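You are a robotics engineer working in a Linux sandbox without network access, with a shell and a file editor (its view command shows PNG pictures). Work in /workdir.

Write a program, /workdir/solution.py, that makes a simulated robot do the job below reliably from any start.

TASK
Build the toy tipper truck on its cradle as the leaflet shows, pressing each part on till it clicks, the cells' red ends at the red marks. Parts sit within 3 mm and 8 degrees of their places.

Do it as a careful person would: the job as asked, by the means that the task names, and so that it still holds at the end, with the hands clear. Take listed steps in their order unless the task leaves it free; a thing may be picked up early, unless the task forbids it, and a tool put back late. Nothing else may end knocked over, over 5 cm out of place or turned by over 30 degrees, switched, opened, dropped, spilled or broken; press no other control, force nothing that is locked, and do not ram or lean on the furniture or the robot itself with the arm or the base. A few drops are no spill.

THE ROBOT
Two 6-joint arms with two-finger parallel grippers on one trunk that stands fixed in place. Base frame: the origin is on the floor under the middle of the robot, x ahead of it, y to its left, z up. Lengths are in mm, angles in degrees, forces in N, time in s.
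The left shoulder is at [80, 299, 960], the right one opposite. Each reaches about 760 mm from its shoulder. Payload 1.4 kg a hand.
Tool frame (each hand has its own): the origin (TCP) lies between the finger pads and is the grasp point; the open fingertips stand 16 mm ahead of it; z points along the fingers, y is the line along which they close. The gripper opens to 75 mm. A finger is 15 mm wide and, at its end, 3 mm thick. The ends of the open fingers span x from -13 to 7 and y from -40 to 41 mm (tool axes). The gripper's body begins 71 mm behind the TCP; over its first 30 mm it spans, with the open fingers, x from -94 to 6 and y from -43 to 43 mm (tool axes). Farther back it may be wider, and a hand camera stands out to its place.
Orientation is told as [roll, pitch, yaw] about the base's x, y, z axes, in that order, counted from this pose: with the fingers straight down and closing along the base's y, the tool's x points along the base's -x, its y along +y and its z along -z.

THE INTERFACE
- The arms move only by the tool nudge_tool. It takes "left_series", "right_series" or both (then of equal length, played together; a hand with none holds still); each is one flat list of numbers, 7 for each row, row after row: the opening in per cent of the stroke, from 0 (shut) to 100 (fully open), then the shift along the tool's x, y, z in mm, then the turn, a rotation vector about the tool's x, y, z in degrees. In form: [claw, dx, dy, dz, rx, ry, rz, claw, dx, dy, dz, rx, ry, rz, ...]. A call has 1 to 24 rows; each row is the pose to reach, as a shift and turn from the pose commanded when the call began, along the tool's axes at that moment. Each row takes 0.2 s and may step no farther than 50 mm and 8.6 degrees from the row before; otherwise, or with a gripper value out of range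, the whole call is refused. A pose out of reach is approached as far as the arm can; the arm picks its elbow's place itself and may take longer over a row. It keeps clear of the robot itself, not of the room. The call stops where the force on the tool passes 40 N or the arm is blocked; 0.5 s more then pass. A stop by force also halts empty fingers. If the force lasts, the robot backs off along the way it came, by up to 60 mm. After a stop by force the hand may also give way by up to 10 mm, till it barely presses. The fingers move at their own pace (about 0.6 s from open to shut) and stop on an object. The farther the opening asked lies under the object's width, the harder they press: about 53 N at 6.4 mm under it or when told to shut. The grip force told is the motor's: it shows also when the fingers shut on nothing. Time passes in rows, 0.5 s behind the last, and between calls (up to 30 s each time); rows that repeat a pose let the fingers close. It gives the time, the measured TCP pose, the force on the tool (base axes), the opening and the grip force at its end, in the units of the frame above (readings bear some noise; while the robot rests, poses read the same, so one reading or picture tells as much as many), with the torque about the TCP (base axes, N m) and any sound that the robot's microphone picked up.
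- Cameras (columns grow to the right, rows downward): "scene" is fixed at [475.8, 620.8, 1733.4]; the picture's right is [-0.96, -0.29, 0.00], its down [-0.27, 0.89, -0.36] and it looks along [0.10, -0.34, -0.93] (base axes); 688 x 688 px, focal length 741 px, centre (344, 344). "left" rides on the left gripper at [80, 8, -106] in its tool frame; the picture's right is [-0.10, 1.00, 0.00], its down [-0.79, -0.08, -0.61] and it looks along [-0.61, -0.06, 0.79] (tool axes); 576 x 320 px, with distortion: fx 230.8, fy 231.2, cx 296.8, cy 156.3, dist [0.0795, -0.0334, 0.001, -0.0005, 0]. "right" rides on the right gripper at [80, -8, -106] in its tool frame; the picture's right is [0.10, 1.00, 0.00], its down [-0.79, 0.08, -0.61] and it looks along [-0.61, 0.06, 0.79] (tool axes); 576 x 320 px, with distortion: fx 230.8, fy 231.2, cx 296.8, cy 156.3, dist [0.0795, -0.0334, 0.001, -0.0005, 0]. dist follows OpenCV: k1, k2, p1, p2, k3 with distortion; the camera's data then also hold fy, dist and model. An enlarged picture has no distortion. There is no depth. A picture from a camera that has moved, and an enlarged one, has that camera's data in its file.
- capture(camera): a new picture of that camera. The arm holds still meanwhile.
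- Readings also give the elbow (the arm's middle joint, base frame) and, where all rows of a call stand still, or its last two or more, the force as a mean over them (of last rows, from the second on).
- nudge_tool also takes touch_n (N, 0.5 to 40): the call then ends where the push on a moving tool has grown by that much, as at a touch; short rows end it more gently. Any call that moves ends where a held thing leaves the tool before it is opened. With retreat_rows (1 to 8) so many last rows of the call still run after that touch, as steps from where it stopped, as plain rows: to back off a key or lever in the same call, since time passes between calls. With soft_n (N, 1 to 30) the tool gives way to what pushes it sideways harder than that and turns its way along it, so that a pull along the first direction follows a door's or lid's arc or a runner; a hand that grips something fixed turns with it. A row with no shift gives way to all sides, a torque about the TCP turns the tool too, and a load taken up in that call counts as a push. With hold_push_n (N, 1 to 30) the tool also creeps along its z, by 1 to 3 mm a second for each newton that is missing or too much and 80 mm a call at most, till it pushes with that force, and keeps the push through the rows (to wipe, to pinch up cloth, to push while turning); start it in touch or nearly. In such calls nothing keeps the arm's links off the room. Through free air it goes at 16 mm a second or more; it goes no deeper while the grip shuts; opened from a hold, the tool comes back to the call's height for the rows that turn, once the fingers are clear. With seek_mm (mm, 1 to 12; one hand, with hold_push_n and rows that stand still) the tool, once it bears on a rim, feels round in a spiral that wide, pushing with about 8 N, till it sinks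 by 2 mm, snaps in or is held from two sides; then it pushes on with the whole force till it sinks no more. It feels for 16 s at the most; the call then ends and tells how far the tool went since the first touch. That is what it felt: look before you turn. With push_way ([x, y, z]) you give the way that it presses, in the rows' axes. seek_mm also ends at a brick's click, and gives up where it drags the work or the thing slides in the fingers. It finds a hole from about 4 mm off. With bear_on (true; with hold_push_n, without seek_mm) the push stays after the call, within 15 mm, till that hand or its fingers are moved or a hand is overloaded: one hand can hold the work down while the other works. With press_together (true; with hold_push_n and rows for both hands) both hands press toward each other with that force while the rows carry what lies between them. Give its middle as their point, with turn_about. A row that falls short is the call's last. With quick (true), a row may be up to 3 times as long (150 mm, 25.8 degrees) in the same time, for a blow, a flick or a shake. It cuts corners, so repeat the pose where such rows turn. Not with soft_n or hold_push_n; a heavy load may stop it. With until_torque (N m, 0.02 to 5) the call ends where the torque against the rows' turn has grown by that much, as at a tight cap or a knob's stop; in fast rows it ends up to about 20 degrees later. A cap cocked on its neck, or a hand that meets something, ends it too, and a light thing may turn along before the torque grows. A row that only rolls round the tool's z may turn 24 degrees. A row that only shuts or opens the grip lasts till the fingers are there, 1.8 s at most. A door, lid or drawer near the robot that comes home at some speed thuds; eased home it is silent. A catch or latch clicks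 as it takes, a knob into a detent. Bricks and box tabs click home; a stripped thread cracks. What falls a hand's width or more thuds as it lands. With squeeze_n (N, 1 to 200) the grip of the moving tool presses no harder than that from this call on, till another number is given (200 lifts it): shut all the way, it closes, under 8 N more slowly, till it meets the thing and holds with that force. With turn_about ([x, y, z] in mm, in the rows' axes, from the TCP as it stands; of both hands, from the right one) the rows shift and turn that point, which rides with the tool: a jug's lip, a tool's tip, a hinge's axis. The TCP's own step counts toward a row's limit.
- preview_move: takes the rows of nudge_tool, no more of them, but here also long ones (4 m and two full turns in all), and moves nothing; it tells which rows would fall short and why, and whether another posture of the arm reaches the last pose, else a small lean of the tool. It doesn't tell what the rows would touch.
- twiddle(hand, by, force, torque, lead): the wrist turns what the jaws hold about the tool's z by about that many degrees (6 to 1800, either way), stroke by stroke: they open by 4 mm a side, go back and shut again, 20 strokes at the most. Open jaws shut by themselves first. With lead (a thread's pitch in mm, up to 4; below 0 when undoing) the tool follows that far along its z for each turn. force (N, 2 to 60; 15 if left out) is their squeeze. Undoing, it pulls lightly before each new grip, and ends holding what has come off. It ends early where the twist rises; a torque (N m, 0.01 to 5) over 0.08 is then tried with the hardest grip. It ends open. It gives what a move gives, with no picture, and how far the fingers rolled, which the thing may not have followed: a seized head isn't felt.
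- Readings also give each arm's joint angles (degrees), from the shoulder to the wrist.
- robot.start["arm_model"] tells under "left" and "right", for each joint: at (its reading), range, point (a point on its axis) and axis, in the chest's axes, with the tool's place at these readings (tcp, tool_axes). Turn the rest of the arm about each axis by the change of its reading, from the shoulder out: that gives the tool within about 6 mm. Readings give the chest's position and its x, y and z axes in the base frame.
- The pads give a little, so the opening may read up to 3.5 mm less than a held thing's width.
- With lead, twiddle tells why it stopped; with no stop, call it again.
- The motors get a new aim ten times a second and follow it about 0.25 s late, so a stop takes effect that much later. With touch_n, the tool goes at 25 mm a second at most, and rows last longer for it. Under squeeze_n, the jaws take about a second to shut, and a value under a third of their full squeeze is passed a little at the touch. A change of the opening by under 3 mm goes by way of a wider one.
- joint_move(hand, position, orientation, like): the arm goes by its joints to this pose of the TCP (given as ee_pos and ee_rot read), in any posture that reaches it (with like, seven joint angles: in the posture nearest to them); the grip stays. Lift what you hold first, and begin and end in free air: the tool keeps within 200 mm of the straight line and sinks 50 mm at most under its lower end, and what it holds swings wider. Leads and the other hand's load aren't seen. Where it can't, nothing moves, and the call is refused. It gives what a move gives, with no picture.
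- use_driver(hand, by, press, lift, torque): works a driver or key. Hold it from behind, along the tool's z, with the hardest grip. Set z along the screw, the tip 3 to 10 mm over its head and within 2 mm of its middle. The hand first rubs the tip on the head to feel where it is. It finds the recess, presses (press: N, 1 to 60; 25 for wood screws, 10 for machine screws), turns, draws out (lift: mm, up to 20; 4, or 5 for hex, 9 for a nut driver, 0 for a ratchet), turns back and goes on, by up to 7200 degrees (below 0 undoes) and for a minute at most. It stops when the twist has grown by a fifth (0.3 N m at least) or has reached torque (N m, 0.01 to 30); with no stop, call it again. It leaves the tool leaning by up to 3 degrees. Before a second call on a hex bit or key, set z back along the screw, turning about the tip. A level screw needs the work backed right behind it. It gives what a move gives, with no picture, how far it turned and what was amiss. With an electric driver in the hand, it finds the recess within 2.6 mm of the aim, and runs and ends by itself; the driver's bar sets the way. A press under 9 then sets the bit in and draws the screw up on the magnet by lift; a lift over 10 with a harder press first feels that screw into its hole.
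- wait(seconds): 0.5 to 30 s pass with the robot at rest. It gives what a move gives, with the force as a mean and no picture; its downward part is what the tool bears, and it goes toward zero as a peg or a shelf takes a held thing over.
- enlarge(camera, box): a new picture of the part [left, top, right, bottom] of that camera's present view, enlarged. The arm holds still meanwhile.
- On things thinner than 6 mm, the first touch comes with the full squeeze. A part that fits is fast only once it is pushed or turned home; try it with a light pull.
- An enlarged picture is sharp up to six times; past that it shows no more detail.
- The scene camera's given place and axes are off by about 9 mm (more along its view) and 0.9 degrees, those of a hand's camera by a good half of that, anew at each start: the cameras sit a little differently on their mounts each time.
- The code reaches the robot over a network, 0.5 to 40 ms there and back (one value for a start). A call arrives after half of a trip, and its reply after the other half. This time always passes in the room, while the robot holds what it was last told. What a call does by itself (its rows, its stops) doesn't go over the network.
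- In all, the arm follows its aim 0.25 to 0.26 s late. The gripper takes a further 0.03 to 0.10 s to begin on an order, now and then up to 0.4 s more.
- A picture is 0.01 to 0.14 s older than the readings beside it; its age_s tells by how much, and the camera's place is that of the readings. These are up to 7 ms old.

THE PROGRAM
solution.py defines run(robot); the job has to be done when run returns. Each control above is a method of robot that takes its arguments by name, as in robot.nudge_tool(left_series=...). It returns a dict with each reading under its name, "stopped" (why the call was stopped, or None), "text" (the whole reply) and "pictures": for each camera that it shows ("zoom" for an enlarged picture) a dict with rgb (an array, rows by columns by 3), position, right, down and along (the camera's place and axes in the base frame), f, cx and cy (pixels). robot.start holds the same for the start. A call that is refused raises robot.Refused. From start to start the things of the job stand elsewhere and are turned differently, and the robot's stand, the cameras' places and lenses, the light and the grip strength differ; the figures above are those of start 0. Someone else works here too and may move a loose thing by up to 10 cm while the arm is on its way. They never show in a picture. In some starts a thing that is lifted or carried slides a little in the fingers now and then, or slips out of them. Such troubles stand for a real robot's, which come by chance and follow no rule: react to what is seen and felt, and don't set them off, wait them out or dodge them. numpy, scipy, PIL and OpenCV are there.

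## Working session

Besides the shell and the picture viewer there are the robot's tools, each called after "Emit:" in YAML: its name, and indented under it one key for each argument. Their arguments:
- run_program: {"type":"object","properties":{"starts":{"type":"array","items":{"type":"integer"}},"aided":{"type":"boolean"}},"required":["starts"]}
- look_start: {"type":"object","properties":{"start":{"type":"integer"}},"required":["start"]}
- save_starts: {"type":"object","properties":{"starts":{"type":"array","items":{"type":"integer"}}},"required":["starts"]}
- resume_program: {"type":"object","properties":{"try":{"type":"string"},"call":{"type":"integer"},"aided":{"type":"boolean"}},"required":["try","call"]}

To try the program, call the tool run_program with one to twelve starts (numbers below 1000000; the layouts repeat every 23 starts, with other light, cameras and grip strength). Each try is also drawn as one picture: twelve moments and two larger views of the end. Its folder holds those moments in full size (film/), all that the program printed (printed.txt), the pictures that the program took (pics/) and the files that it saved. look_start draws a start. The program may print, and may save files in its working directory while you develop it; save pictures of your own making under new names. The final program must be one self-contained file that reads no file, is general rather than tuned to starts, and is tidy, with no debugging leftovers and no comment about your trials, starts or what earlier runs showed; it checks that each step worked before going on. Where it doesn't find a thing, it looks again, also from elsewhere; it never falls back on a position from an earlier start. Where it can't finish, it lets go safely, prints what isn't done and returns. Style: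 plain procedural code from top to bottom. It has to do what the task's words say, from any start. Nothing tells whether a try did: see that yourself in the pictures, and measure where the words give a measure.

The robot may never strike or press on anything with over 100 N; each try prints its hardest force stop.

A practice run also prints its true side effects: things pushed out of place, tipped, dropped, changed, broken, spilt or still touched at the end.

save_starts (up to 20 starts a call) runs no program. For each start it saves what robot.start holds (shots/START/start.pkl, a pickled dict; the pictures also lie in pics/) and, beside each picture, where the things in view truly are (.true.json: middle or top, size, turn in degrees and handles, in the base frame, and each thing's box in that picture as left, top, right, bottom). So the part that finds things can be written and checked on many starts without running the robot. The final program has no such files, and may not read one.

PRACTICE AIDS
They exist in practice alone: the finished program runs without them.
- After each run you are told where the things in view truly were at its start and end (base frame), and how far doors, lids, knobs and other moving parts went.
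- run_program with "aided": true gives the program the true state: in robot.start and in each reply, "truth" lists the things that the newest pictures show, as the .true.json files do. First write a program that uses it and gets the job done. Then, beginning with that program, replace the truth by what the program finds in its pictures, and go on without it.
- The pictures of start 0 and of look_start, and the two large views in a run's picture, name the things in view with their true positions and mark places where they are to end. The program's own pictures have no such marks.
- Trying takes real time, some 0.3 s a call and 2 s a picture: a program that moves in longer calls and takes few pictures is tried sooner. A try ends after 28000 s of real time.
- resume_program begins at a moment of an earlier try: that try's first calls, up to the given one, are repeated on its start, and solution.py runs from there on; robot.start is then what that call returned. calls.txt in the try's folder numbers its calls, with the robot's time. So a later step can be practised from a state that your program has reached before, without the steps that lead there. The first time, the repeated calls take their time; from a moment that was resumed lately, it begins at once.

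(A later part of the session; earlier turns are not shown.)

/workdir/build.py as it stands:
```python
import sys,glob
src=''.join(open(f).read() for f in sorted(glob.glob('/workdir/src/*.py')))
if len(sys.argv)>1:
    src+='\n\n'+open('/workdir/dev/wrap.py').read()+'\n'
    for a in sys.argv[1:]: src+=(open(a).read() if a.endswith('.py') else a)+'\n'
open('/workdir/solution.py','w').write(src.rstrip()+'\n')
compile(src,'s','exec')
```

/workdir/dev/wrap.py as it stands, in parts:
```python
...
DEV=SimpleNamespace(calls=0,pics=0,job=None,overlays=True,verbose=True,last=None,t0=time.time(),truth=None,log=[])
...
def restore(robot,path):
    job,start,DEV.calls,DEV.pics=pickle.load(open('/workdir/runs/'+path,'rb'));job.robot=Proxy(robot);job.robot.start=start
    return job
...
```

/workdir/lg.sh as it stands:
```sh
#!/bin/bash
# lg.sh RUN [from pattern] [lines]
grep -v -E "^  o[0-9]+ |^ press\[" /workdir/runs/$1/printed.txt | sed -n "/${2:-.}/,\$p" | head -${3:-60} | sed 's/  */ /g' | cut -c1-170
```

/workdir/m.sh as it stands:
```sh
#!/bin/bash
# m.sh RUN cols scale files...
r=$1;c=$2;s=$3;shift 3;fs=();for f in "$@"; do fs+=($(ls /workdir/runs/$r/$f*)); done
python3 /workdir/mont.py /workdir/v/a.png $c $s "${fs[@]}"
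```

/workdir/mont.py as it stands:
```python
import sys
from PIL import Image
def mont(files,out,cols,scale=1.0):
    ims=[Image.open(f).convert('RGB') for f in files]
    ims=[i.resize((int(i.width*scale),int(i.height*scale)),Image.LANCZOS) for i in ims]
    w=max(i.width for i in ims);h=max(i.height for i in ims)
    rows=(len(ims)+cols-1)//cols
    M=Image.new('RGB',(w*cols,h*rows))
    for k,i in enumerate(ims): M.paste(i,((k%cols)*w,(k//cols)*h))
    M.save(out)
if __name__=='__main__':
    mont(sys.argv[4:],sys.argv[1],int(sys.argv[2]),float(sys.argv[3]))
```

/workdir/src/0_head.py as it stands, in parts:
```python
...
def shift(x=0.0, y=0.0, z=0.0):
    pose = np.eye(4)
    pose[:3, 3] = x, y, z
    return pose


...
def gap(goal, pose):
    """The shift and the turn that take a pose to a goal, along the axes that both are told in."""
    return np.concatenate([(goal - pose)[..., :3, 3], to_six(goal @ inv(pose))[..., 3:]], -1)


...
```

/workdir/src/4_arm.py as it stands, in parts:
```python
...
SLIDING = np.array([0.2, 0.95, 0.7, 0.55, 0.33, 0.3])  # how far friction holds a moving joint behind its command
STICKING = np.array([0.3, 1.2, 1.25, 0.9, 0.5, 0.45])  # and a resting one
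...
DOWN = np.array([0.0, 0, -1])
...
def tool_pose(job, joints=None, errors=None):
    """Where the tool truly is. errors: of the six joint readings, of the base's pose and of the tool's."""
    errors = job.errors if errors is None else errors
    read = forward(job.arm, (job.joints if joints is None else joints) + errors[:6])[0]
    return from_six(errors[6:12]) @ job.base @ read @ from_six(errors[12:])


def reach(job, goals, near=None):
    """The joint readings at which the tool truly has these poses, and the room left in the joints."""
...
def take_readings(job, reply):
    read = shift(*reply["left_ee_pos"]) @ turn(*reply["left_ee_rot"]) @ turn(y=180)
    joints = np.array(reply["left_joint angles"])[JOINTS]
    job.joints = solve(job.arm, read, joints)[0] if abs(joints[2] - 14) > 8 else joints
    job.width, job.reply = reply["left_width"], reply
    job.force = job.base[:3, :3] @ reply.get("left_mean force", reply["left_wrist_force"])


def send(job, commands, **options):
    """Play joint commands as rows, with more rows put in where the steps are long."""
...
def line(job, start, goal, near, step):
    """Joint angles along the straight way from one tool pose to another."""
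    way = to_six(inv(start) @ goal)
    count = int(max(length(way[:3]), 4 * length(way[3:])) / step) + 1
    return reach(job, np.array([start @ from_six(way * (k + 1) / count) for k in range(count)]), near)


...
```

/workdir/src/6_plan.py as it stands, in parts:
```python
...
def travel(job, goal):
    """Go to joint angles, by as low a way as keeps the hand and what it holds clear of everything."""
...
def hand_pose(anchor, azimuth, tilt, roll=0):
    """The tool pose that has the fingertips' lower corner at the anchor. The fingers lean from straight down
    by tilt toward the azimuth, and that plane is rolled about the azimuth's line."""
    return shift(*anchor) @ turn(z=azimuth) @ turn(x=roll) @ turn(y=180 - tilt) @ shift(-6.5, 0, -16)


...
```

```bash
cd /workdir && ls runs/020_start0 | head -30; ls runs/020_start0/pics | head -20; ./lg.sh 020_start0 "CK cover" 40
```

```text
calls.txt
ck_axle0.pkl
ck_cal.pkl
ck_cell0.pkl
ck_cell1.pkl
ck_chassis0.pkl
ck_cover0.pkl
ck_gearbox0.pkl
ck_wheel0.pkl
film
film.png
o001.jpg
o002.jpg
o003.jpg
o004.jpg
o005.jpg
o006.jpg
o007.jpg
o008.jpg
o009.jpg
o010.jpg
o011.jpg
o012.jpg
o013.jpg
o014.jpg
o015.jpg
o016.jpg
o017.jpg
o018.jpg
o019.jpg
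000_left.json
000_left.png
000_right.json
000_right.png
000_scene.json
000_scene.png
003_scene.json
003_scene.png
009_zoom.json
009_zoom.png
011_zoom.json
011_zoom.png
013_zoom.json
013_zoom.png
017_zoom.json
017_zoom.png
021_zoom.json
021_zoom.png
026_zoom.json
026_zoom.png
== CK cover0 call 354 clock 545.2 real 1067
 choose_grip[354] wheel at [187.2 -41.8 27.5] h 0: N [-0. -4. -5.] az 90 tilt 32 final True 
 pick[358] False width 59.9 11s
 choose_grip[358] wheel at [189.9 -42.8 28. ] h 180: N [-0. 4. -5.] az -90 tilt 12 final False 
 pick[368] True width 42.6 in hand [-1.2 0.2 0. 0. 0.3 0.1] 25s
 set_down[386] [188.9 -42.9 28. ] h 0 90s
 choose_grip[386] wheel at [188.9 -42.9 28. ] h 0: N [-0. -4. -5.] az 90 tilt 32 final True 
wheel: the wheel isn't where it was
 refound wheel [226.1 -59.6 28. 0. 0. 133. ]
 choose_grip[398] wheel at [226.1 -59.6 28. ] h 133: N [-0. 4. -5.] az -90 tilt 12 final False 
 pick[409] True width 42.7 in hand [-0. 0.1 -1.3 0.1 0.2 0. ] 28s
 set_down[429] [188.9 -42.9 28. ] h 0 92s
 choose_grip[429] wheel at [188.9 -42.9 28. ] h 0: N [-0. -4. -5.] az 90 tilt 32 final True 
wheel: the wheel isn't where it was
 refound wheel [226.9 -58.8 28. 0. 0. -45. ]
 choose_grip[441] wheel at [226.9 -58.8 28. ] h -45: N [-0. -4. -5.] az 90 tilt 32 final True 
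 pick[446] False width 59.8 15s
 choose_grip[446] wheel at [229.3 -60.6 28.2] h 134: N [-0. 4. -5.] az -90 tilt 12 final False 
 pick[457] True width 42.6 in hand [-1.1 -0.1 -1.6 -0.2 0.1 -0.2] 26s
 set_down[477] [188.9 -42.9 28. ] h 0 94s
 choose_grip[477] wheel at [188.9 -42.9 28. ] h 0: N [-0. -4. -5.] az 90 tilt 32 final True 
wheel: the wheel isn't where it was
 refound wheel [227.5 -62.4 28. 0. 0. 132. ]
 choose_grip[489] wheel at [227.5 -62.4 28. ] h 132: N [-0. 4. -5.] az -90 tilt 12 final False 
 pick[500] True width 42.4 in hand [ 0.7 0.1 -1.1 0.1 -0.5 0.3] 30s
 set_down[519] [188.9 -42.9 28. ] h 0 100s
 choose_grip[519] wheel at [188.9 -42.9 28. ] h 0: N [-0. -4. -5.] az 90 tilt 32 final True 
wheel: the wheel isn't where it was
 refound wheel [227.6 -60.9 28. 0. 0. -48. ]
 choose_grip[531] wheel at [227.6 -60.9 28. ] h -48: N [-0. -4. -5.] az 90 tilt 32 final True 
 pick[536] False width 59.2 14s
 choose_grip[536] wheel at [229.9 -62.3 27.8] h 132: N [-0. 4. -5.] az -90 tilt 12 final False 
 pick[546] True width 42.4 in hand [-0.8 0.1 -3.7 -0.2 0.5 -0.1] 25s
 set_down[565] [188.9 -42.9 28. ] h 0 98s
 choose_grip[565] wheel at [188.9 -42.9 28. ] h 0: N [-0. -4. -5.] az 90 tilt 32 final True 
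wheel: the wheel isn't where it was
 refound wheel [225.4 -58.9 28. 0. 0. 134. ]
 choose_grip[577] wheel at [225.4 -58.9 28. ] h 134: N [-0. 4. -5.] az -90 tilt 12 final False 
 pick[588] True width 42.5 in hand [-0.5 0.1 -2. 0.1 -0. -0. ] 29s
 set_down[608] [188.9 -42.9 28. ] h 0 104s
```

View /workdir/start0/pics/000_scene.png

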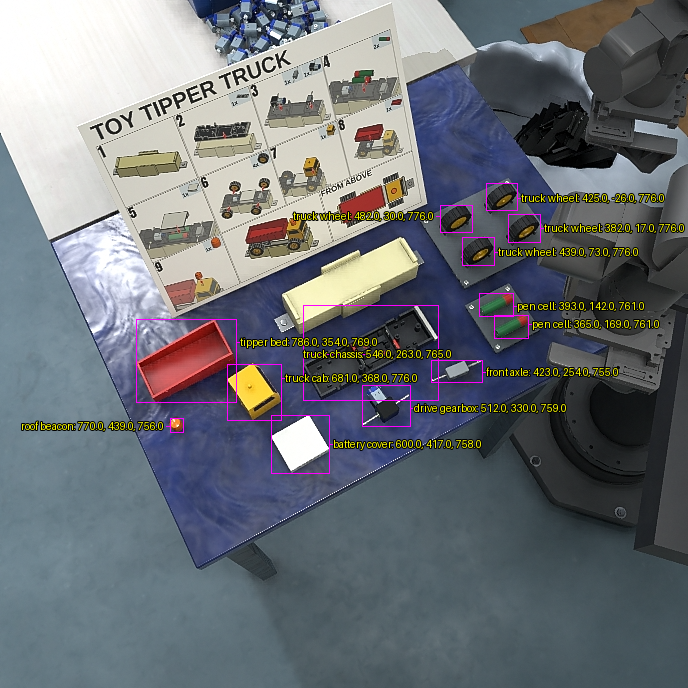

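```bash
cd /workdir && ls runs/020_start0/pics/*.png | head -12; grep -n "CK cover0" -A14 runs/020_start0/printed.txt | cut -c1-150; python3 mont.py v/a.png 2 1.0 runs/020_start0/pics/026_zoom.png runs/020_start0/pics/031_zoom.png runs/020_start2/pics/031_zoom.png 2>&1 | tail -1
```

```text
runs/020_start0/pics/000_left.png
runs/020_start0/pics/000_right.png
runs/020_start0/pics/000_scene.png
runs/020_start0/pics/003_scene.png
runs/020_start0/pics/009_zoom.png
runs/020_start0/pics/011_zoom.png
runs/020_start0/pics/013_zoom.png
runs/020_start0/pics/017_zoom.png
runs/020_start0/pics/021_zoom.png
runs/020_start0/pics/026_zoom.png
runs/020_start0/pics/030_zoom.png
runs/020_start0/pics/035_zoom.png
203:== CK cover0 call 354 clock 545.2 real 1067
204- choose_grip[354] wheel at [187.2 -41.8  27.5] h 0: N [-0. -4. -5.] az 90 tilt 32 final True 
205-  o127 locate share 0.58 n 253 d [ 2.6 -0.7  0.4 -0.6 -0.1 -0.1] 0.9s
206-  o128 find share 0.59 n 196 d [-0.  -0.2  0.1 -0.2  0.   0. ] 0.4s
207- pick[358] False width 59.9  11s
208- choose_grip[358] wheel at [189.9 -42.8  28. ] h 180: N [-0.  4. -5.] az -90 tilt 12 final False 
209-  o129 locate share 0.60 n 189 d [-0.4  0.5  0.2 -0.2 -0.1 -0.1] 0.8s
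210-  o130 find share 0.53 n 238 d [ 0.  0. -0. -0. -0. -0.] 0.4s
211-  o131 locate share 0.57 n 216 d [-0.6 -0.6 -0.2 -0.1 -0.1  0.3] 0.8s
212-  o132 find share 0.56 n 262 d [ 0.   0.1 -0.  -0.  -0.  -0. ] 0.3s
213-  o133 locate share 0.46 n 246 d [-0.2  0.  -0.2 -0.3 -0.  -0.1] 0.7s
214- pick[368] True width 42.6 in hand [-1.2  0.2  0.   0.   0.3  0.1] 25s
215-  o134 locate share 0.54 n 242 d [-0.   0.  -0.2  0.4 -0.3 -0.1] 1.0s
216- press[383] F [ 0.  0. -2.] off [ 35.1 -16.1   5.1   0.1 -12.4 -49. ] read [ 0.4 -0.8  2.9] 
217- set_down[386] [188.9 -42.9  28. ] h 0 90s
FileNotFoundError: [Errno 2] No such file or directory: 'runs/020_start0/pics/031_zoom.png'
```

```bash
cd /workdir && python3 mont.py v/a.png 2 1.3 runs/020_start0/pics/030_zoom.png runs/020_start0/o127.jpg runs/020_start0/o130.jpg runs/020_start0/o133.jpg; cat mont.py
```

```text
import sys
from PIL import Image
def mont(files,out,cols,scale=1.0):
    ims=[Image.open(f).convert('RGB') for f in files]
    ims=[i.resize((int(i.width*scale),int(i.height*scale)),Image.LANCZOS) for i in ims]
    w=max(i.width for i in ims);h=max(i.height for i in ims)
    rows=(len(ims)+cols-1)//cols
    M=Image.new('RGB',(w*cols,h*rows))
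    for k,i in enumerate(ims): M.paste(i,((k%cols)*w,(k//cols)*h))
    M.save(out)
if __name__=='__main__':
    mont(sys.argv[4:],sys.argv[1],int(sys.argv[2]),float(sys.argv[3]))
```

View /workdir/v/a.png

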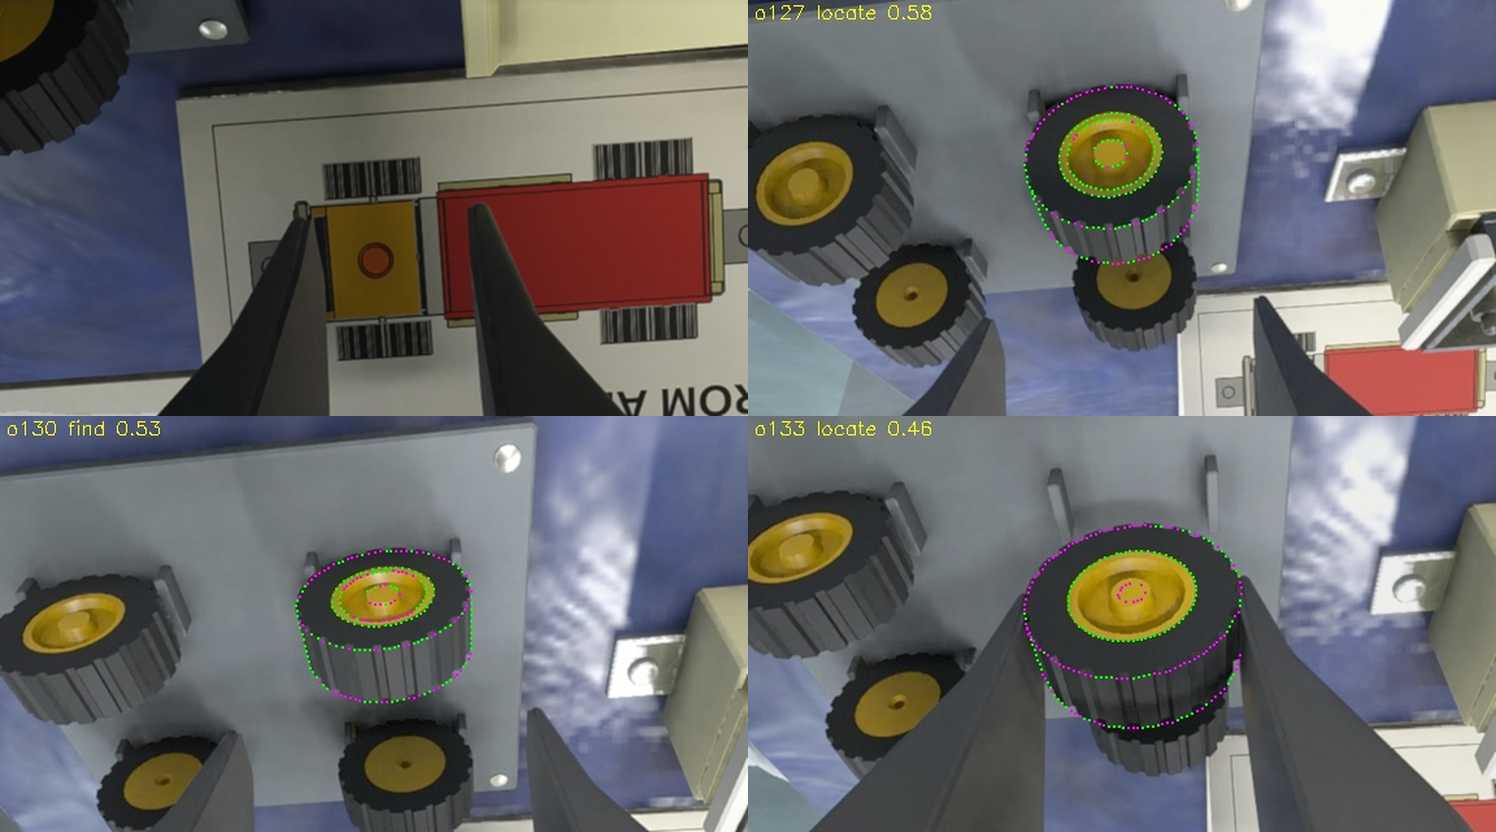

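```bash
cd /workdir && cat > /tmp/lf.py <<'E'
import cv2,numpy as np,json,glob
for s in (0,2):
    f=sorted(glob.glob(f'/workdir/runs/020_start{s}/pics/*_zoom.png'))[6];print(f)
    im=cv2.imread(f);im=(255*(im/255.)**.7).astype(np.uint8)
    cv2.imwrite(f'/tmp/l{s}.png',cv2.resize(im[80:300,150:576],None,fx=3.5,fy=3.5,interpolation=cv2.INTER_CUBIC))
E
python3 /tmp/lf.py; python3 mont.py v/a.png 1 1 /tmp/l0.png /tmp/l2.png
```

```text
/workdir/runs/020_start0/pics/030_zoom.png
/workdir/runs/020_start2/pics/030_zoom.png
```

View /workdir/v/a.png

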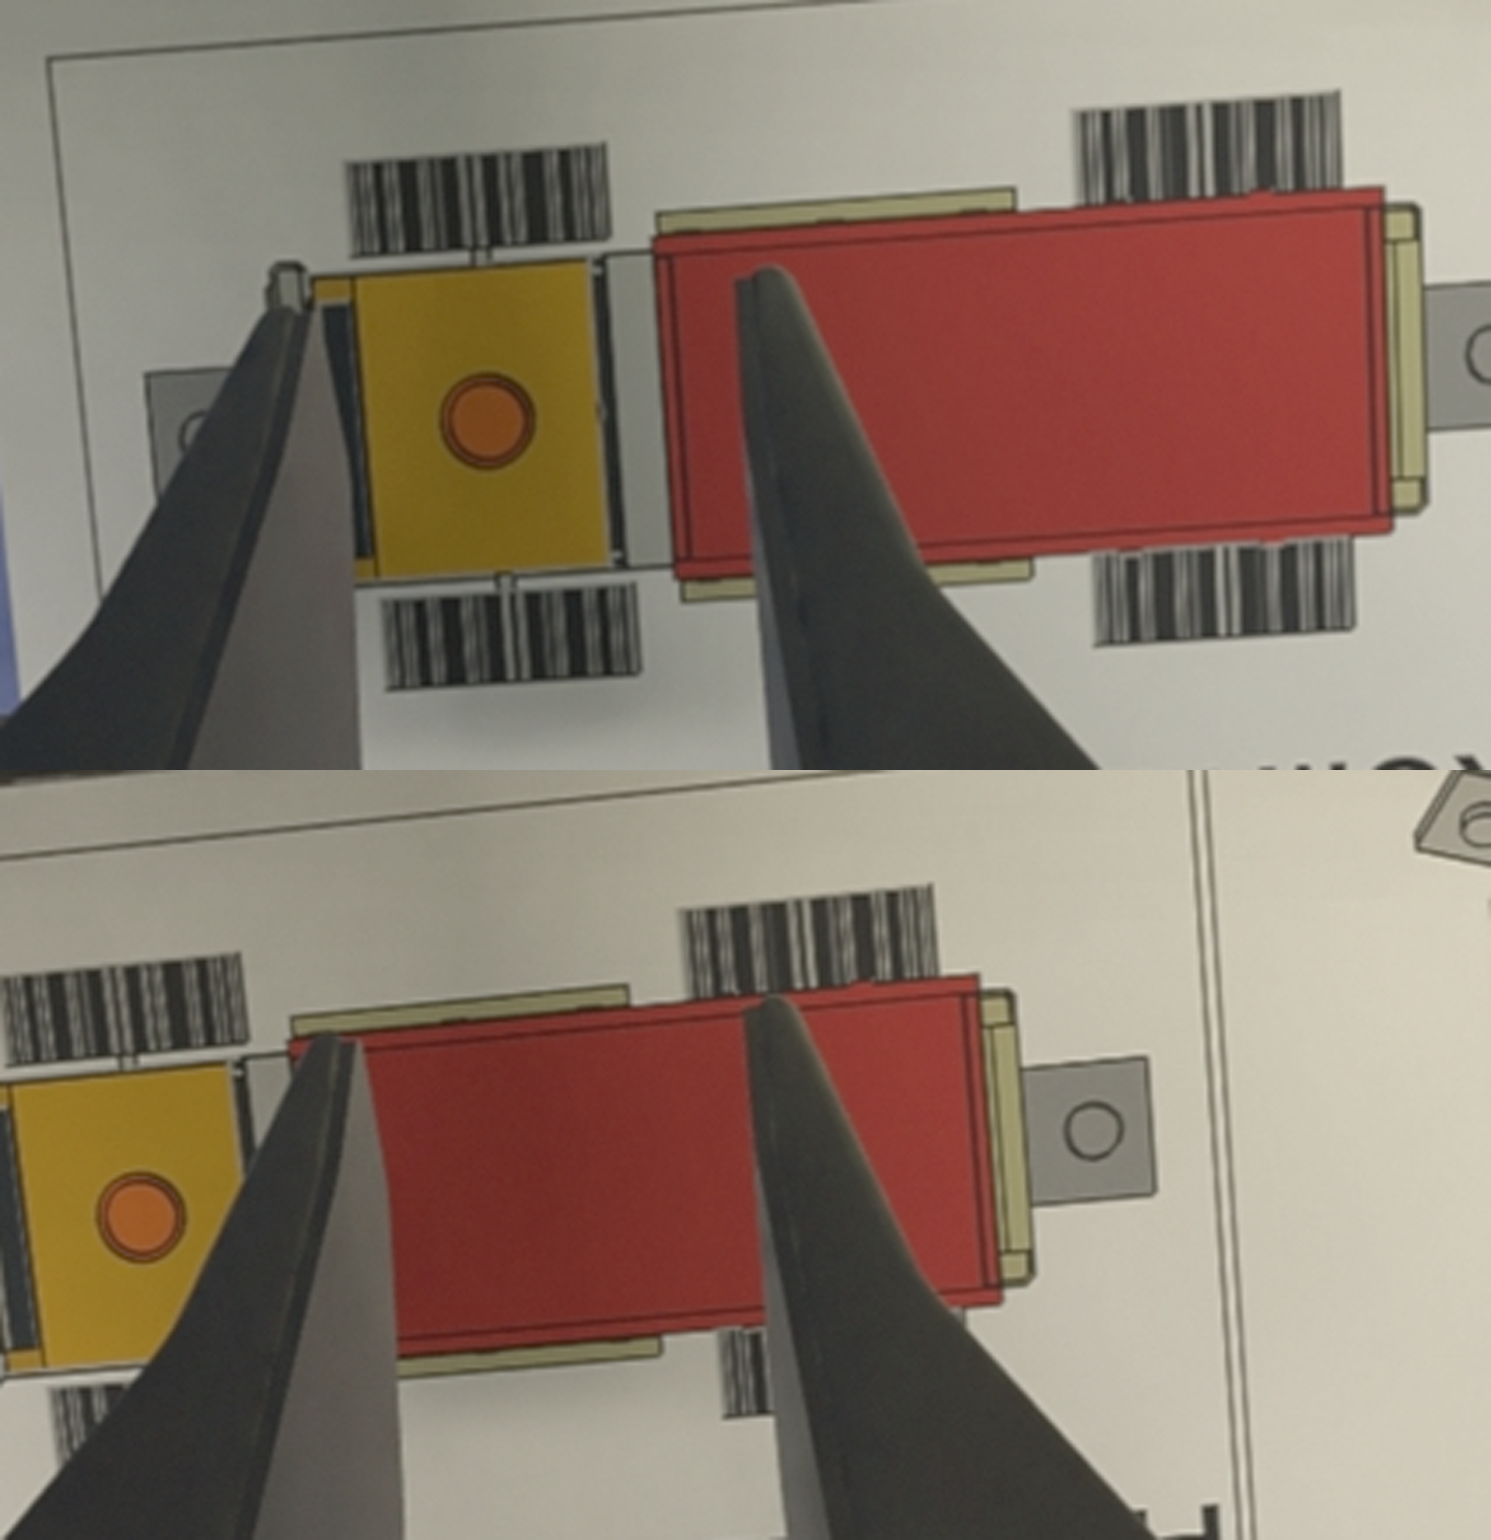

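```bash
cd /workdir && cat > /tmp/h.py <<'E'
import cv2,numpy as np
np.set_printoptions(suppress=True,precision=1)
px=np.array([(657,212),(1015,187),(681,602),(1033,578),(1419,204),(1427,511),(481,257),(505,582),(146,374)],float)
W=np.array([(30.1,-33.2),(-30.1,-33.2),(30.1,33.2),(-30.1,33.2),(-97.4,-26),(-97.4,26),(60,-27.5),(60,27.5),(119,-11.9)])
H,_=cv2.findHomography(px,W)
f=lambda p:cv2.perspectiveTransform(np.array([p],float),H)[0]
print(f(px)-W)
for n,p in dict(bed=[(653,238),(1383,186),(676,578),(1392,531)],cab=[(312,277),(588,258),(610,565),(355,279),(378,578)],beacon=[(487,420)],wheels=[(346,162),(606,143),(388,691),(641,674),(1074,110),(1339,91),(1096,647),(1355,629),(353,258),(610,240),(381,600),(636,583)],cover=[(605,256),(627,567)]).items(): print(n,f(p).tolist().__repr__()[:0],f(p).round(1).tolist())
E
python3 /tmp/h.py
```

```text
[[-0.   0. ]
 [-0.1 -0. ]
 [ 0.   0. ]
 [-0.1 -0.2]
 [ 0.   0.2]
 [ 0.  -0.1]
 [ 0.3 -0.2]
 [ 0.1  0.3]
 [-0.2  0. ]]
bed  [[31.0, -28.9], [-91.5, -29.2], [30.7, 29.0], [-91.4, 28.9]]
cab  [[89.1, -26.3], [42.2, -26.3], [41.9, 26.0], [81.9, -25.5], [81.9, 25.6]]
beacon  [[61.2, -0.2]]
wheels  [[81.9, -45.1], [37.9, -45.2], [81.7, 45.4], [37.8, 45.2], [-40.6, -45.3], [-84.7, -45.3], [-40.4, 45.6], [-84.6, 45.4], [81.9, -29.0], [38.3, -29.1], [81.7, 29.5], [37.6, 29.4]]
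cover  [[39.3, -26.5], [39.0, 26.6]]
```

```bash
cd /workdir && sed -n '/CK chassis0/,/CK axle0/p' runs/020_start2/printed.txt | sed 's/  */ /g' | cut -c1-150 | head -60
```

```text
== CK chassis0 call 69 clock 102.5 real 207
 choose_grip[69] axle at [ 78.3 -166.3 0. ] h 87: N [-6. 0. 8.5] az -0 tilt 28 final True 
 o024 locate share 0.56 n 275 d [ 3.2 -1.7 0.3 0. -0. 0.9] 1.2s
 o025 locate share 0.53 n 295 d [ 0.8 0.6 -0. 0.1 0. 0. ] 1.1s
 o026 locate share 0.53 n 270 d [-1.5 -1. -0.2 -0. 0. -0.3] 1.0s
 o027 locate share 0.53 n 270 d [ 0.4 0.3 -0.1 -0. -0. 0.1] 1.2s
 o028 locate share 0.64 n 302 d [-0.4 -0.4 0.7 -0.3 0. -0.2] 1.0s
 pick[106] True width 28.8 in hand [-3.4 0.4 -2.1 0.1 0.3 0.1] 81s
 o029 locate_hand share 0.42 n 935 d [ 1.6 0.6 -0.5 -0.1 -0.1 -0.2] 0.9s
 o030 locate_truck share 0.42 n 730 d [-0. 0. -0. -0. 0. 0.] 0.6s
 o031 locate share 0.45 n 234 d [ 0.7 -0. 0.4 0.1 -0.9 -0.1] 0.8s
 o032 locate_hand share 0.53 n 1362 d [ 0. 0.1 0.1 -0. -0. -0. ] 0.9s
 o033 locate_truck share 0.51 n 1182 d [-0. -0. 0. -0. 0. 0.] 0.5s
 o034 locate share 0.51 n 240 d [ 2. 0.7 1. 0.2 -0.2 -0.1] 0.9s
 o035 locate_hand share 0.48 n 1437 d [-0.7 -0.6 -0.8 -0.1 0.1 0.1] 0.8s
 o036 locate_truck share 0.48 n 1255 d [-0. -0. 0. -0. 0. 0.] 0.7s
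 o037 locate share 0.54 n 270 d [ 0.2 -0. 0.1 -0. -0. 0. ] 1.0s
 o038 locate_hand share 0.51 n 1532 d [-1.7 -0.7 0.3 -0. 0.1 0.1] 1.0s
 o039 locate_truck share 0.51 n 1305 d [ 0. 0. 0. 0. -0. -0.] 0.7s
 o040 locate share 0.52 n 263 d [ 0. -0. 0. -0. 0.1 0.2] 1.1s
 o041 locate_hand share 0.50 n 1572 d [-0.6 0.2 -0. 0.1 -0. 0. ] 1.0s
 o042 locate_truck share 0.49 n 1350 d [ 0. 0. -0. 0. -0. -0.] 0.7s
 offer[123] 17 calls miss [-0.8 -0.4 -1.9 0. -0.1 -0. ] q [ 22.8 56.8 55.6 55.9 115.4 64.3] 78s
 press[125] F [ 0. 0. -3.3] off [ 1.4 0.4 14.5 0.7 0.9 -0.5] read [ 3.6 -3.2 8.8] 
 press[126] F [ 0. 0. -6.6] off [ 1.8 0.4 13.9 0.5 0.8 -0.6] read [ 2.5 -3.1 12.5] 
 press[127] F [ 0. 0. -11.] off [ 2.2 0.5 12.8 0.5 0.7 -0.6] read [ 3.3 -1.4 16.1] 
 press[128] F [ 0. 0. -15.4] off [ 2.5 0.2 11.8 -0. 0.5 -0.7] read [ 3.8 -2.1 20.3] 
 press[129] F [ 0. 0. -20.9] off [ 3.5 -1.3 8.9 -0.6 0.6 -0.8] read [ 3.3 -1.8 25.7] 
 press_home[129] clicked False read [ 3.3 -1.8 25.7] 96s
 o043 how_far_out share 0.45 n 1100 d [ 2.4 -2.9 -7.1 -0.8 -0.8 0. ] 2.0s
 how_far_out[130] 16.4 
 o044 locate_hand share 0.42 n 947 d [ 0.4 0.5 0.5 0.1 -0. -0. ] 0.9s
 o045 locate_truck share 0.43 n 765 d [ 0. 0.1 -0. -0. 0. 0. ] 0.5s
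 o046 locate share 0.50 n 228 d [-0. 0.1 0.1 0. 0.3 0. ] 0.8s
 o047 locate_hand share 0.49 n 1284 d [ 0.1 0. 0.1 0. -0. 0. ] 0.7s
 o048 locate_truck share 0.50 n 1115 d [ 0. 0. 0. -0. 0. 0.] 0.6s
 o049 locate share 0.49 n 222 d [-0. 0.1 -0. -0.1 0.3 0. ] 1.0s
 o050 locate_hand share 0.48 n 1372 d [-0.4 -0.2 -0.4 -0. -0. 0.1] 0.8s
 o051 locate_truck share 0.47 n 1200 d [ 0. 0. 0. -0. 0. 0.] 0.7s
 offer[137] 6 calls miss [-0.6 -0.5 -1.9 0.2 -0.1 0. ] q [ 22.6 57.4 54.4 57. 114.8 64.2] 25s
 press[139] F [ 0. 0. -3.3] off [ 0.7 0.6 14.6 0.3 0.4 -0.2] read [ 2.1 -2.5 10.9] 
 press[140] F [ 0. 0. -6.6] off [ 1.1 1. 14.1 0.2 0.5 -0.1] read [ 2.1 -0.6 13.1] 
 press[141] F [ 0. 0. -11.] off [ 1.6 0.4 12.8 0. 0.5 -0.2] read [ 3.8 -1.8 17.2] 
 press[142] F [ 0. 0. -15.4] off [ 2.1 0.5 11.6 -0.1 0.5 -0.3] read [ 2.5 -2.1 20.7] 
 press[143] F [ 0. 0. -20.9] off [ 3.3 -1.1 8.9 -0.7 0.7 -0.5] read [ 2.9 -0.5 26.7] 
 press_home[143] clicked False read [ 2.9 -0.5 26.7] 38s
 o052 how_far_out share 0.44 n 1143 d [ 2.4 -2.9 -7.1 -0.9 -0.7 -0.1] 1.5s
 how_far_out[144] 16.4 
 o053 locate_hand share 0.40 n 951 d [ 0.3 0.1 0.7 0. -0. -0.1] 0.8s
 o054 locate_truck share 0.40 n 748 d [ 0. 0.1 -0. 0. -0. -0.1] 0.5s
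 o055 locate share 0.49 n 233 d [ 0. -0. -0. 0. 0.1 -0.2] 1.0s
 o056 locate_hand share 0.50 n 1304 d [ 0.1 -0.1 -0. -0. -0. 0. ] 0.6s
 o057 locate_truck share 0.51 n 1134 d [ 0. 0. 0. -0. 0. 0.] 0.5s
 o058 locate share 0.50 n 228 d [ 0.3 0. 0.2 -0. 0.2 0.1] 0.8s
 o059 locate_hand share 0.49 n 1376 d [-0.1 -0.2 -0.9 -0.1 -0. 0. ] 0.6s
 o060 locate_truck share 0.48 n 1202 d [ 0. 0. 0. -0. 0. 0.] 0.5s
 o061 locate share 0.51 n 264 d [-0.1 -0.1 -0.1 -0.1 -0.1 0.1] 0.9s
 o062 locate_hand share 0.52 n 1545 d [-0.4 -0.1 -0.1 -0. 0. -0. ] 0.9s
 o063 locate_truck share 0.52 n 1334 d [-0. 0. -0. 0. -0. -0.] 0.6s
 offer[155] 10 calls miss [-0.8 -0.2 -2. 0.2 0.2 -0.1] q [ 22.4 57.5 54.1 57.2 114.3 64. ] 34s
```

```bash
cd /workdir && ./m.sh 020_start2 2 1.3 o027 o028 o040 o041 o043 o052
```

```text
(no output)
```

View /workdir/v/a.png

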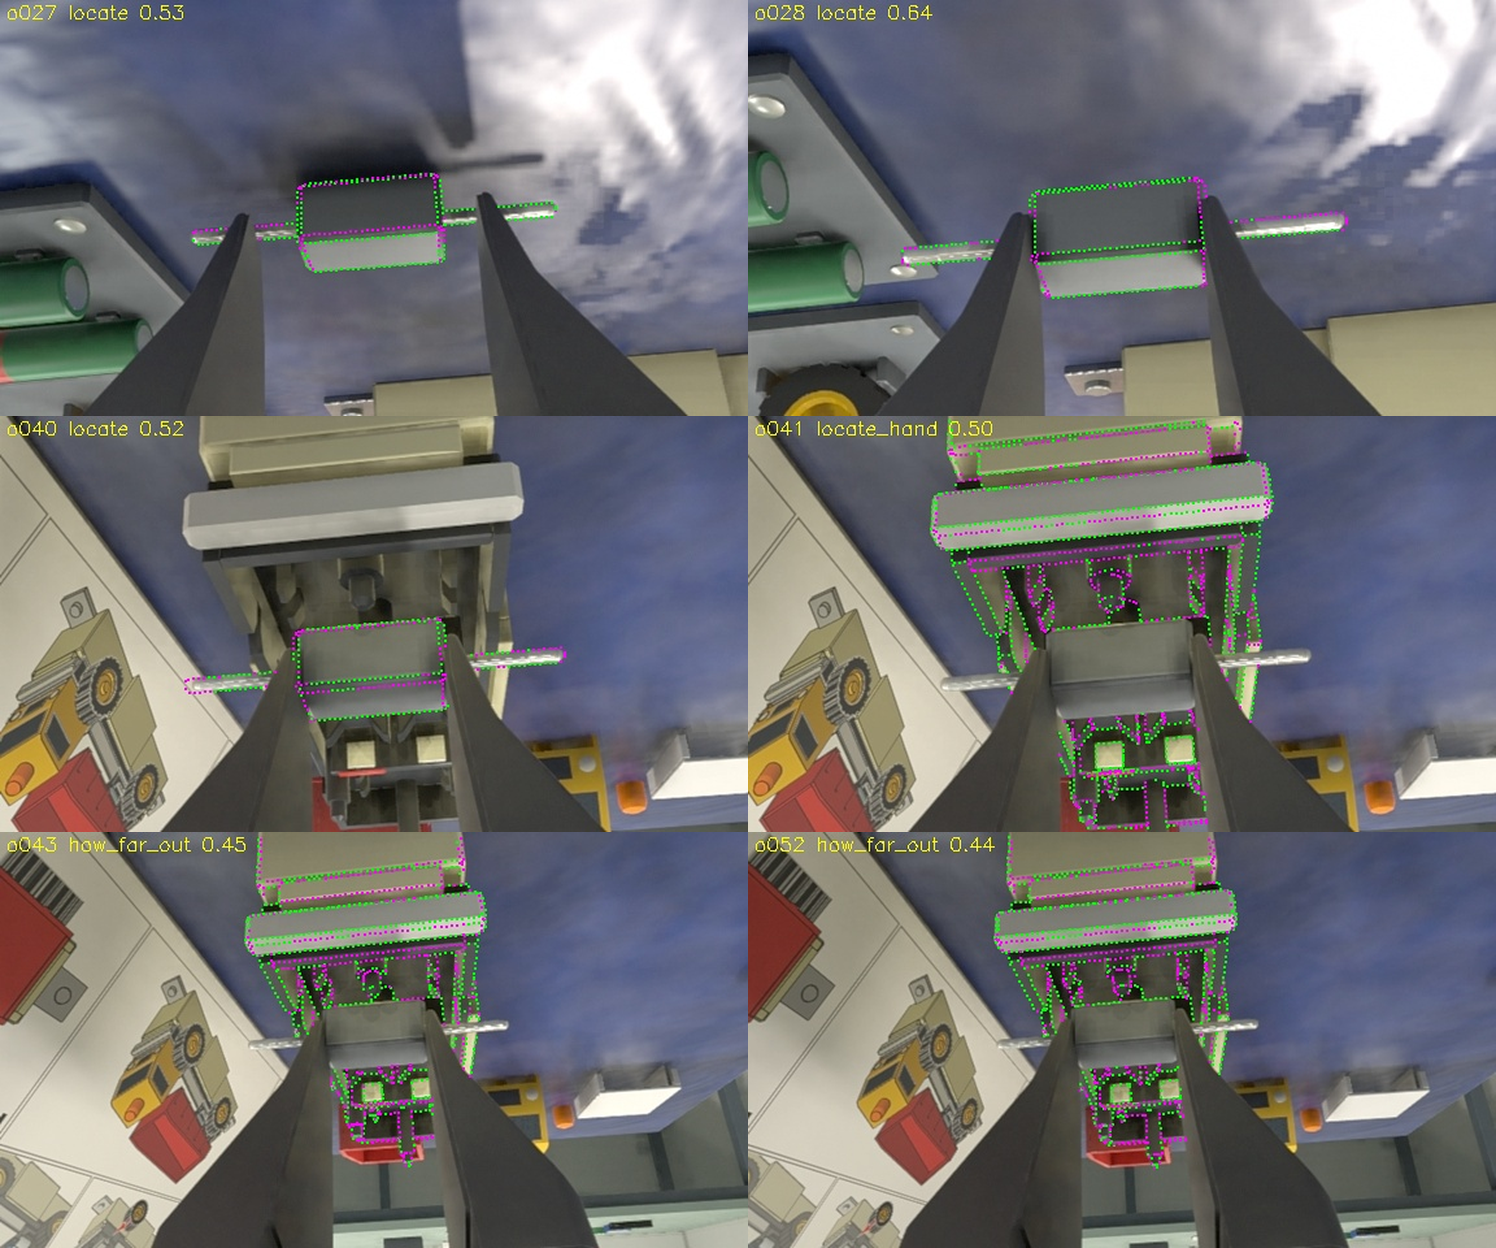

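```bash
cd /workdir && sed -n '70,108p' runs/020_start2/calls.txt | cut -c1-200 | head -14; for f in runs/020_start2/pics/0{75,85,94}_zoom.json; do cat $f | cut -c1-400; echo; done 2>&1 | head; ls runs/020_start2/pics | sed -n '30,60p' | tr '\n' ' '
```

```text
70 105.9 s nudge_tool
71 110.8 s nudge_tool
72 111.8 s nudge_tool
73 112.7 s nudge_tool
74 113.5 s joint_move
75 113.5 s enlarge
76 115.6 s nudge_tool
77 117.1 s nudge_tool
78 118.6 s nudge_tool
79 120.2 s nudge_tool
80 121.7 s nudge_tool
81 123.2 s nudge_tool
82 124.8 s nudge_tool
83 126.3 s nudge_tool
cat: runs/020_start2/pics/075_zoom.json: No such file or directory

cat: runs/020_start2/pics/085_zoom.json: No such file or directory

cat: runs/020_start2/pics/094_zoom.json: No such file or directory

048_zoom.png 049_zoom.json 049_zoom.png 059_zoom.json 059_zoom.png 068_zoom.json 068_zoom.png 073_zoom.json 073_zoom.png 078_zoom.json 078_zoom.png 079_zoom.json 079_zoom.png 082_zoom.json 082_zoom.png 083_zoom.json 083_zoom.png 084_scene.json 084_scene.png 091_zoom.json 091_zoom.png 1003_zoom.json 1003_zoom.png 1007_zoom.json 1007_zoom.png 1010_zoom.json 1010_zoom.png 1013_zoom.json 1013_zoom.png 1020_zoom.json 1020_zoom.png 
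```

```bash
cd /workdir && cat > dev/r.py <<'E'
def settle2(job,goal,way,n,amp):
    path=line(job,shift(*-26*way)@goal,goal,job.joints,7)[0]
    motion=path[-1]-path[0];sense=np.sign(motion)
    run_up=path[0]-sense*(amp*STICKING-abs(motion)).clip(0)
    lead=0.7*SLIDING*sense
    for gain in (0.8,0.6,0.5,0.4,0.4)[:n]:
        send(job,np.vstack([path[0],run_up,run_up,path[0],path])+lead)
        print('   new',gap(goal,tool_pose(job))[:3],np.round(path[-1]-job.joints,2).tolist(),np.round(lead,2).tolist())
        lead=lead+gain*(path[-1]-job.joints)
def settle1(job,goal,way,n):
    path = line(job, shift(*-26 * way) @ goal, goal, job.joints, 7)[0]
    moving = abs(path[-1] - path[0]) > 1.5 * SLIDING
    lead = 0.7 * SLIDING * np.sign(path[-1] - path[0])
    print(' motion',path[-1]-path[0],'q',path[-1])
    for gain in (0.7, 0.5, 0.4, 0.3, 0.3, 0.3, 0.3, 0.3)[:n]:
        miss = path[-1] - job.joints
        resting = np.where(abs(miss) > 0.2 * SLIDING, np.sign(miss) * SLIDING, (job.command - job.joints).clip(-SLIDING, SLIDING))
        lead = np.where(moving, lead, resting)
        send(job, np.vstack([path[0], path]) + lead)
        print('   old',gap(goal,tool_pose(job))[:3],np.round(path[-1]-job.joints,2).tolist(),np.round(lead,2).tolist())
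        lead = lead + gain * (path[-1] - job.joints)
def run(robot):
    job=restore(robot,'020_start2/ck_cal.pkl');DEV.verbose=False;take_readings(job,robot.start)
    for g,way in ((hand_pose((78,-172,25),87,28),DOWN),(hand_pose((66,0,75),180,28),DOWN),(hand_pose((-62,0,80),180,36),DOWN),(hand_pose((60,-60,60),90,32),np.array([0,1.,0])),(hand_pose((-62,55,80),90,32),np.array([0,-1.,0]))):
        travel(job,reach(job,shift(*-20*way)@g)[0]);settle1(job,g,way,4)
        travel(job,reach(job,shift(*-20*way+[0,0,10])@g)[0]);settle2(job,g,way,5,2.4)
E
python3 build.py dev/x1.py dev/x3.py dev/r.py
```

```text
(no output)
```

Emit:
resume_program:
  try: "020_start2"
  call: 22
  aided: true

```text
start 2: the program ran to its end; ended at 316 s after 110 calls; force stops 0; side effects: none; picture: runs/021_start2/film.png
truly, at the start (base frame, mm): truck chassis middle [528.0, 233.0, 765.0], turned -138.0 degrees; drive gearbox middle [488.0, 343.0, 759.0], turned -34.0 degrees; front axle middle [428.0, 238.0, 755.0], turned -48.0 degrees; truck wheel middle [439.0, 73.0, 776.0], turned -135.0 degrees; truck wheel middle [382.0, 17.0, 776.0], turned -135.0 degrees; truck wheel middle [482.0, 30.0, 776.0], turned -135.0 degrees; truck wheel middle [425.0, -26.0, 776.0], turned -135.0 degrees; pen cell middle [365.0, 169.0, 761.0], turned -135.0 degrees; pen cell middle [393.0, 142.0, 761.0], turned -135.0 degrees; battery cover middle [621.0, 419.0, 758.0], turned -137.0 degrees; truck cab middle [683.0, 355.0, 776.0], turned -133.0 degrees; roof beacon middle [686.0, 442.0, 756.0], turned -161.0 degrees; tipper bed middle [781.0, 325.0, 769.0], turned -135.0 degrees
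truly, at the end (base frame, mm): truck chassis middle [528.0, 233.0, 765.0], turned -138.0 degrees; drive gearbox middle [488.0, 343.0, 759.0], turned -34.0 degrees; front axle middle [428.0, 238.0, 755.0], turned -48.0 degrees; truck wheel middle [439.0, 73.0, 776.0], turned -135.0 degrees; truck wheel middle [382.0, 17.0, 776.0], turned -135.0 degrees; truck wheel middle [482.0, 30.0, 776.0], turned -135.0 degrees; truck wheel middle [425.0, -26.0, 776.0], turned -135.0 degrees; pen cell middle [365.0, 169.0, 761.0], turned -135.0 degrees; pen cell middle [393.0, 142.0, 761.0], turned -135.0 degrees; battery cover middle [621.0, 419.0, 758.0], turned -137.0 degrees; truck cab middle [683.0, 355.0, 776.0], turned -133.0 degrees; roof beacon middle [686.0, 442.0, 756.0], turned -161.0 degrees; tipper bed middle [781.0, 325.0, 769.0], turned -135.0 degrees
rt by 5.0 mm and 1.0 degrees)
  [87] left hand out of reach, approached as far as the arm can: row 1 (row 1: joint 4 at its end (1 is at the shoulder); short by 10.0 mm and 2.0 degrees)
   old [-313.7  400.1  -51.4] [-0.92, 71.96, -7.31, 100.74, 0.18, 0.43] [-0.69, 48.7, -14.43, 70.21, -0.52, 0.89]
  [92] left hand out of reach, approached as far as the arm can: row 13 (row 13: joint 4 at its end (1 is at the shoulder); short by 20.0 mm and 3.0 degrees)
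   old [-255.7  320.4  -59.2] [-1.49, 74.77, 12.37, 100.47, 0.03, -0.23] [-1.15, 84.68, -18.08, 120.58, -0.43, 1.11]
   old [-270.6  340.9  -56.3] [-1.25, 74.92, 7.12, 100.36, 0.38, 0.5] [-1.74, 114.59, -13.13, 160.77, -0.42, 1.02]
  [100] left hand out of reach, approached as far as the arm can: row 1 (row 1: joint 4 at its end (1 is at the shoulder); short by 24.0 mm and 5.0 degrees)
  [107] left hand out of reach, approached as far as the arm can: row 10 (row 10: the arm would meet the robot's body; short by 9.0 mm and 3.0 degrees)
  [108] left hand out of reach, approached as far as the arm can: row 2 (row 2: joint 4 at its end (1 is at the shoulder); short by 4.0 mm and 3.0 degrees)
  [109] left hand out of reach, approached as far as the arm can: row 2 (row 2: the arm would meet the robot's body; short by 23.0 mm and 4.0 degrees)
   new [-347.   447.3  -61.6] [-0.76, 83.42, -108.73, 63.92, 0.59, 0.07] [-0.14, 0.66, -0.49, -0.38, 0.23, 0.21]
  [110] left hand out of reach, approached as far as the arm can: row 6 (row 6: joint 4 at its end (1 is at the shoulder); short by 5.0 mm and 0.0 degrees)
  [111] left hand out of reach, approached as far as the arm can: row 2 (row 2: joint 4 at its end (1 is at the shoulder); short by 4.0 mm and 0.0 degrees)
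  [112] left hand out of reach, approached as far as the arm can: row 2 (row 2: joint 4 at its end (1 is at the shoulder); short by 4.0 mm and 0.0 degrees)
  [113] left hand out of reach, approached as far as the arm can: row 1 (row 1: the arm would meet the robot's body; short by 6.0 mm and 1.0 degrees)
   new [-293.5  379.5  -34.9] [-0.73, 83.01, -90.17, 63.4, -0.12, 0.12] [-0.75, 67.4, -87.48, 50.75, 0.7, 0.27]
   new [-290.8  380.4  -34.2] [-0.24, 83.08, -90.06, 63.56, -0.59, 0.13] [-1.19, 117.21, -141.58, 88.79, 0.63, 0.34]
   new [-290.4  379.8  -33.7] [0.18, 83.04, -90.05, 63.71, -0.2, 0.09] [-1.31, 158.74, -186.61, 120.57, 0.33, 0.41]
   new [-291.8  379.4  -33.8] [-0.05, 83.05, -90.18, 63.75, 0.04, -0.08] [-1.24, 191.96, -222.63, 146.05, 0.26, 0.44]
```

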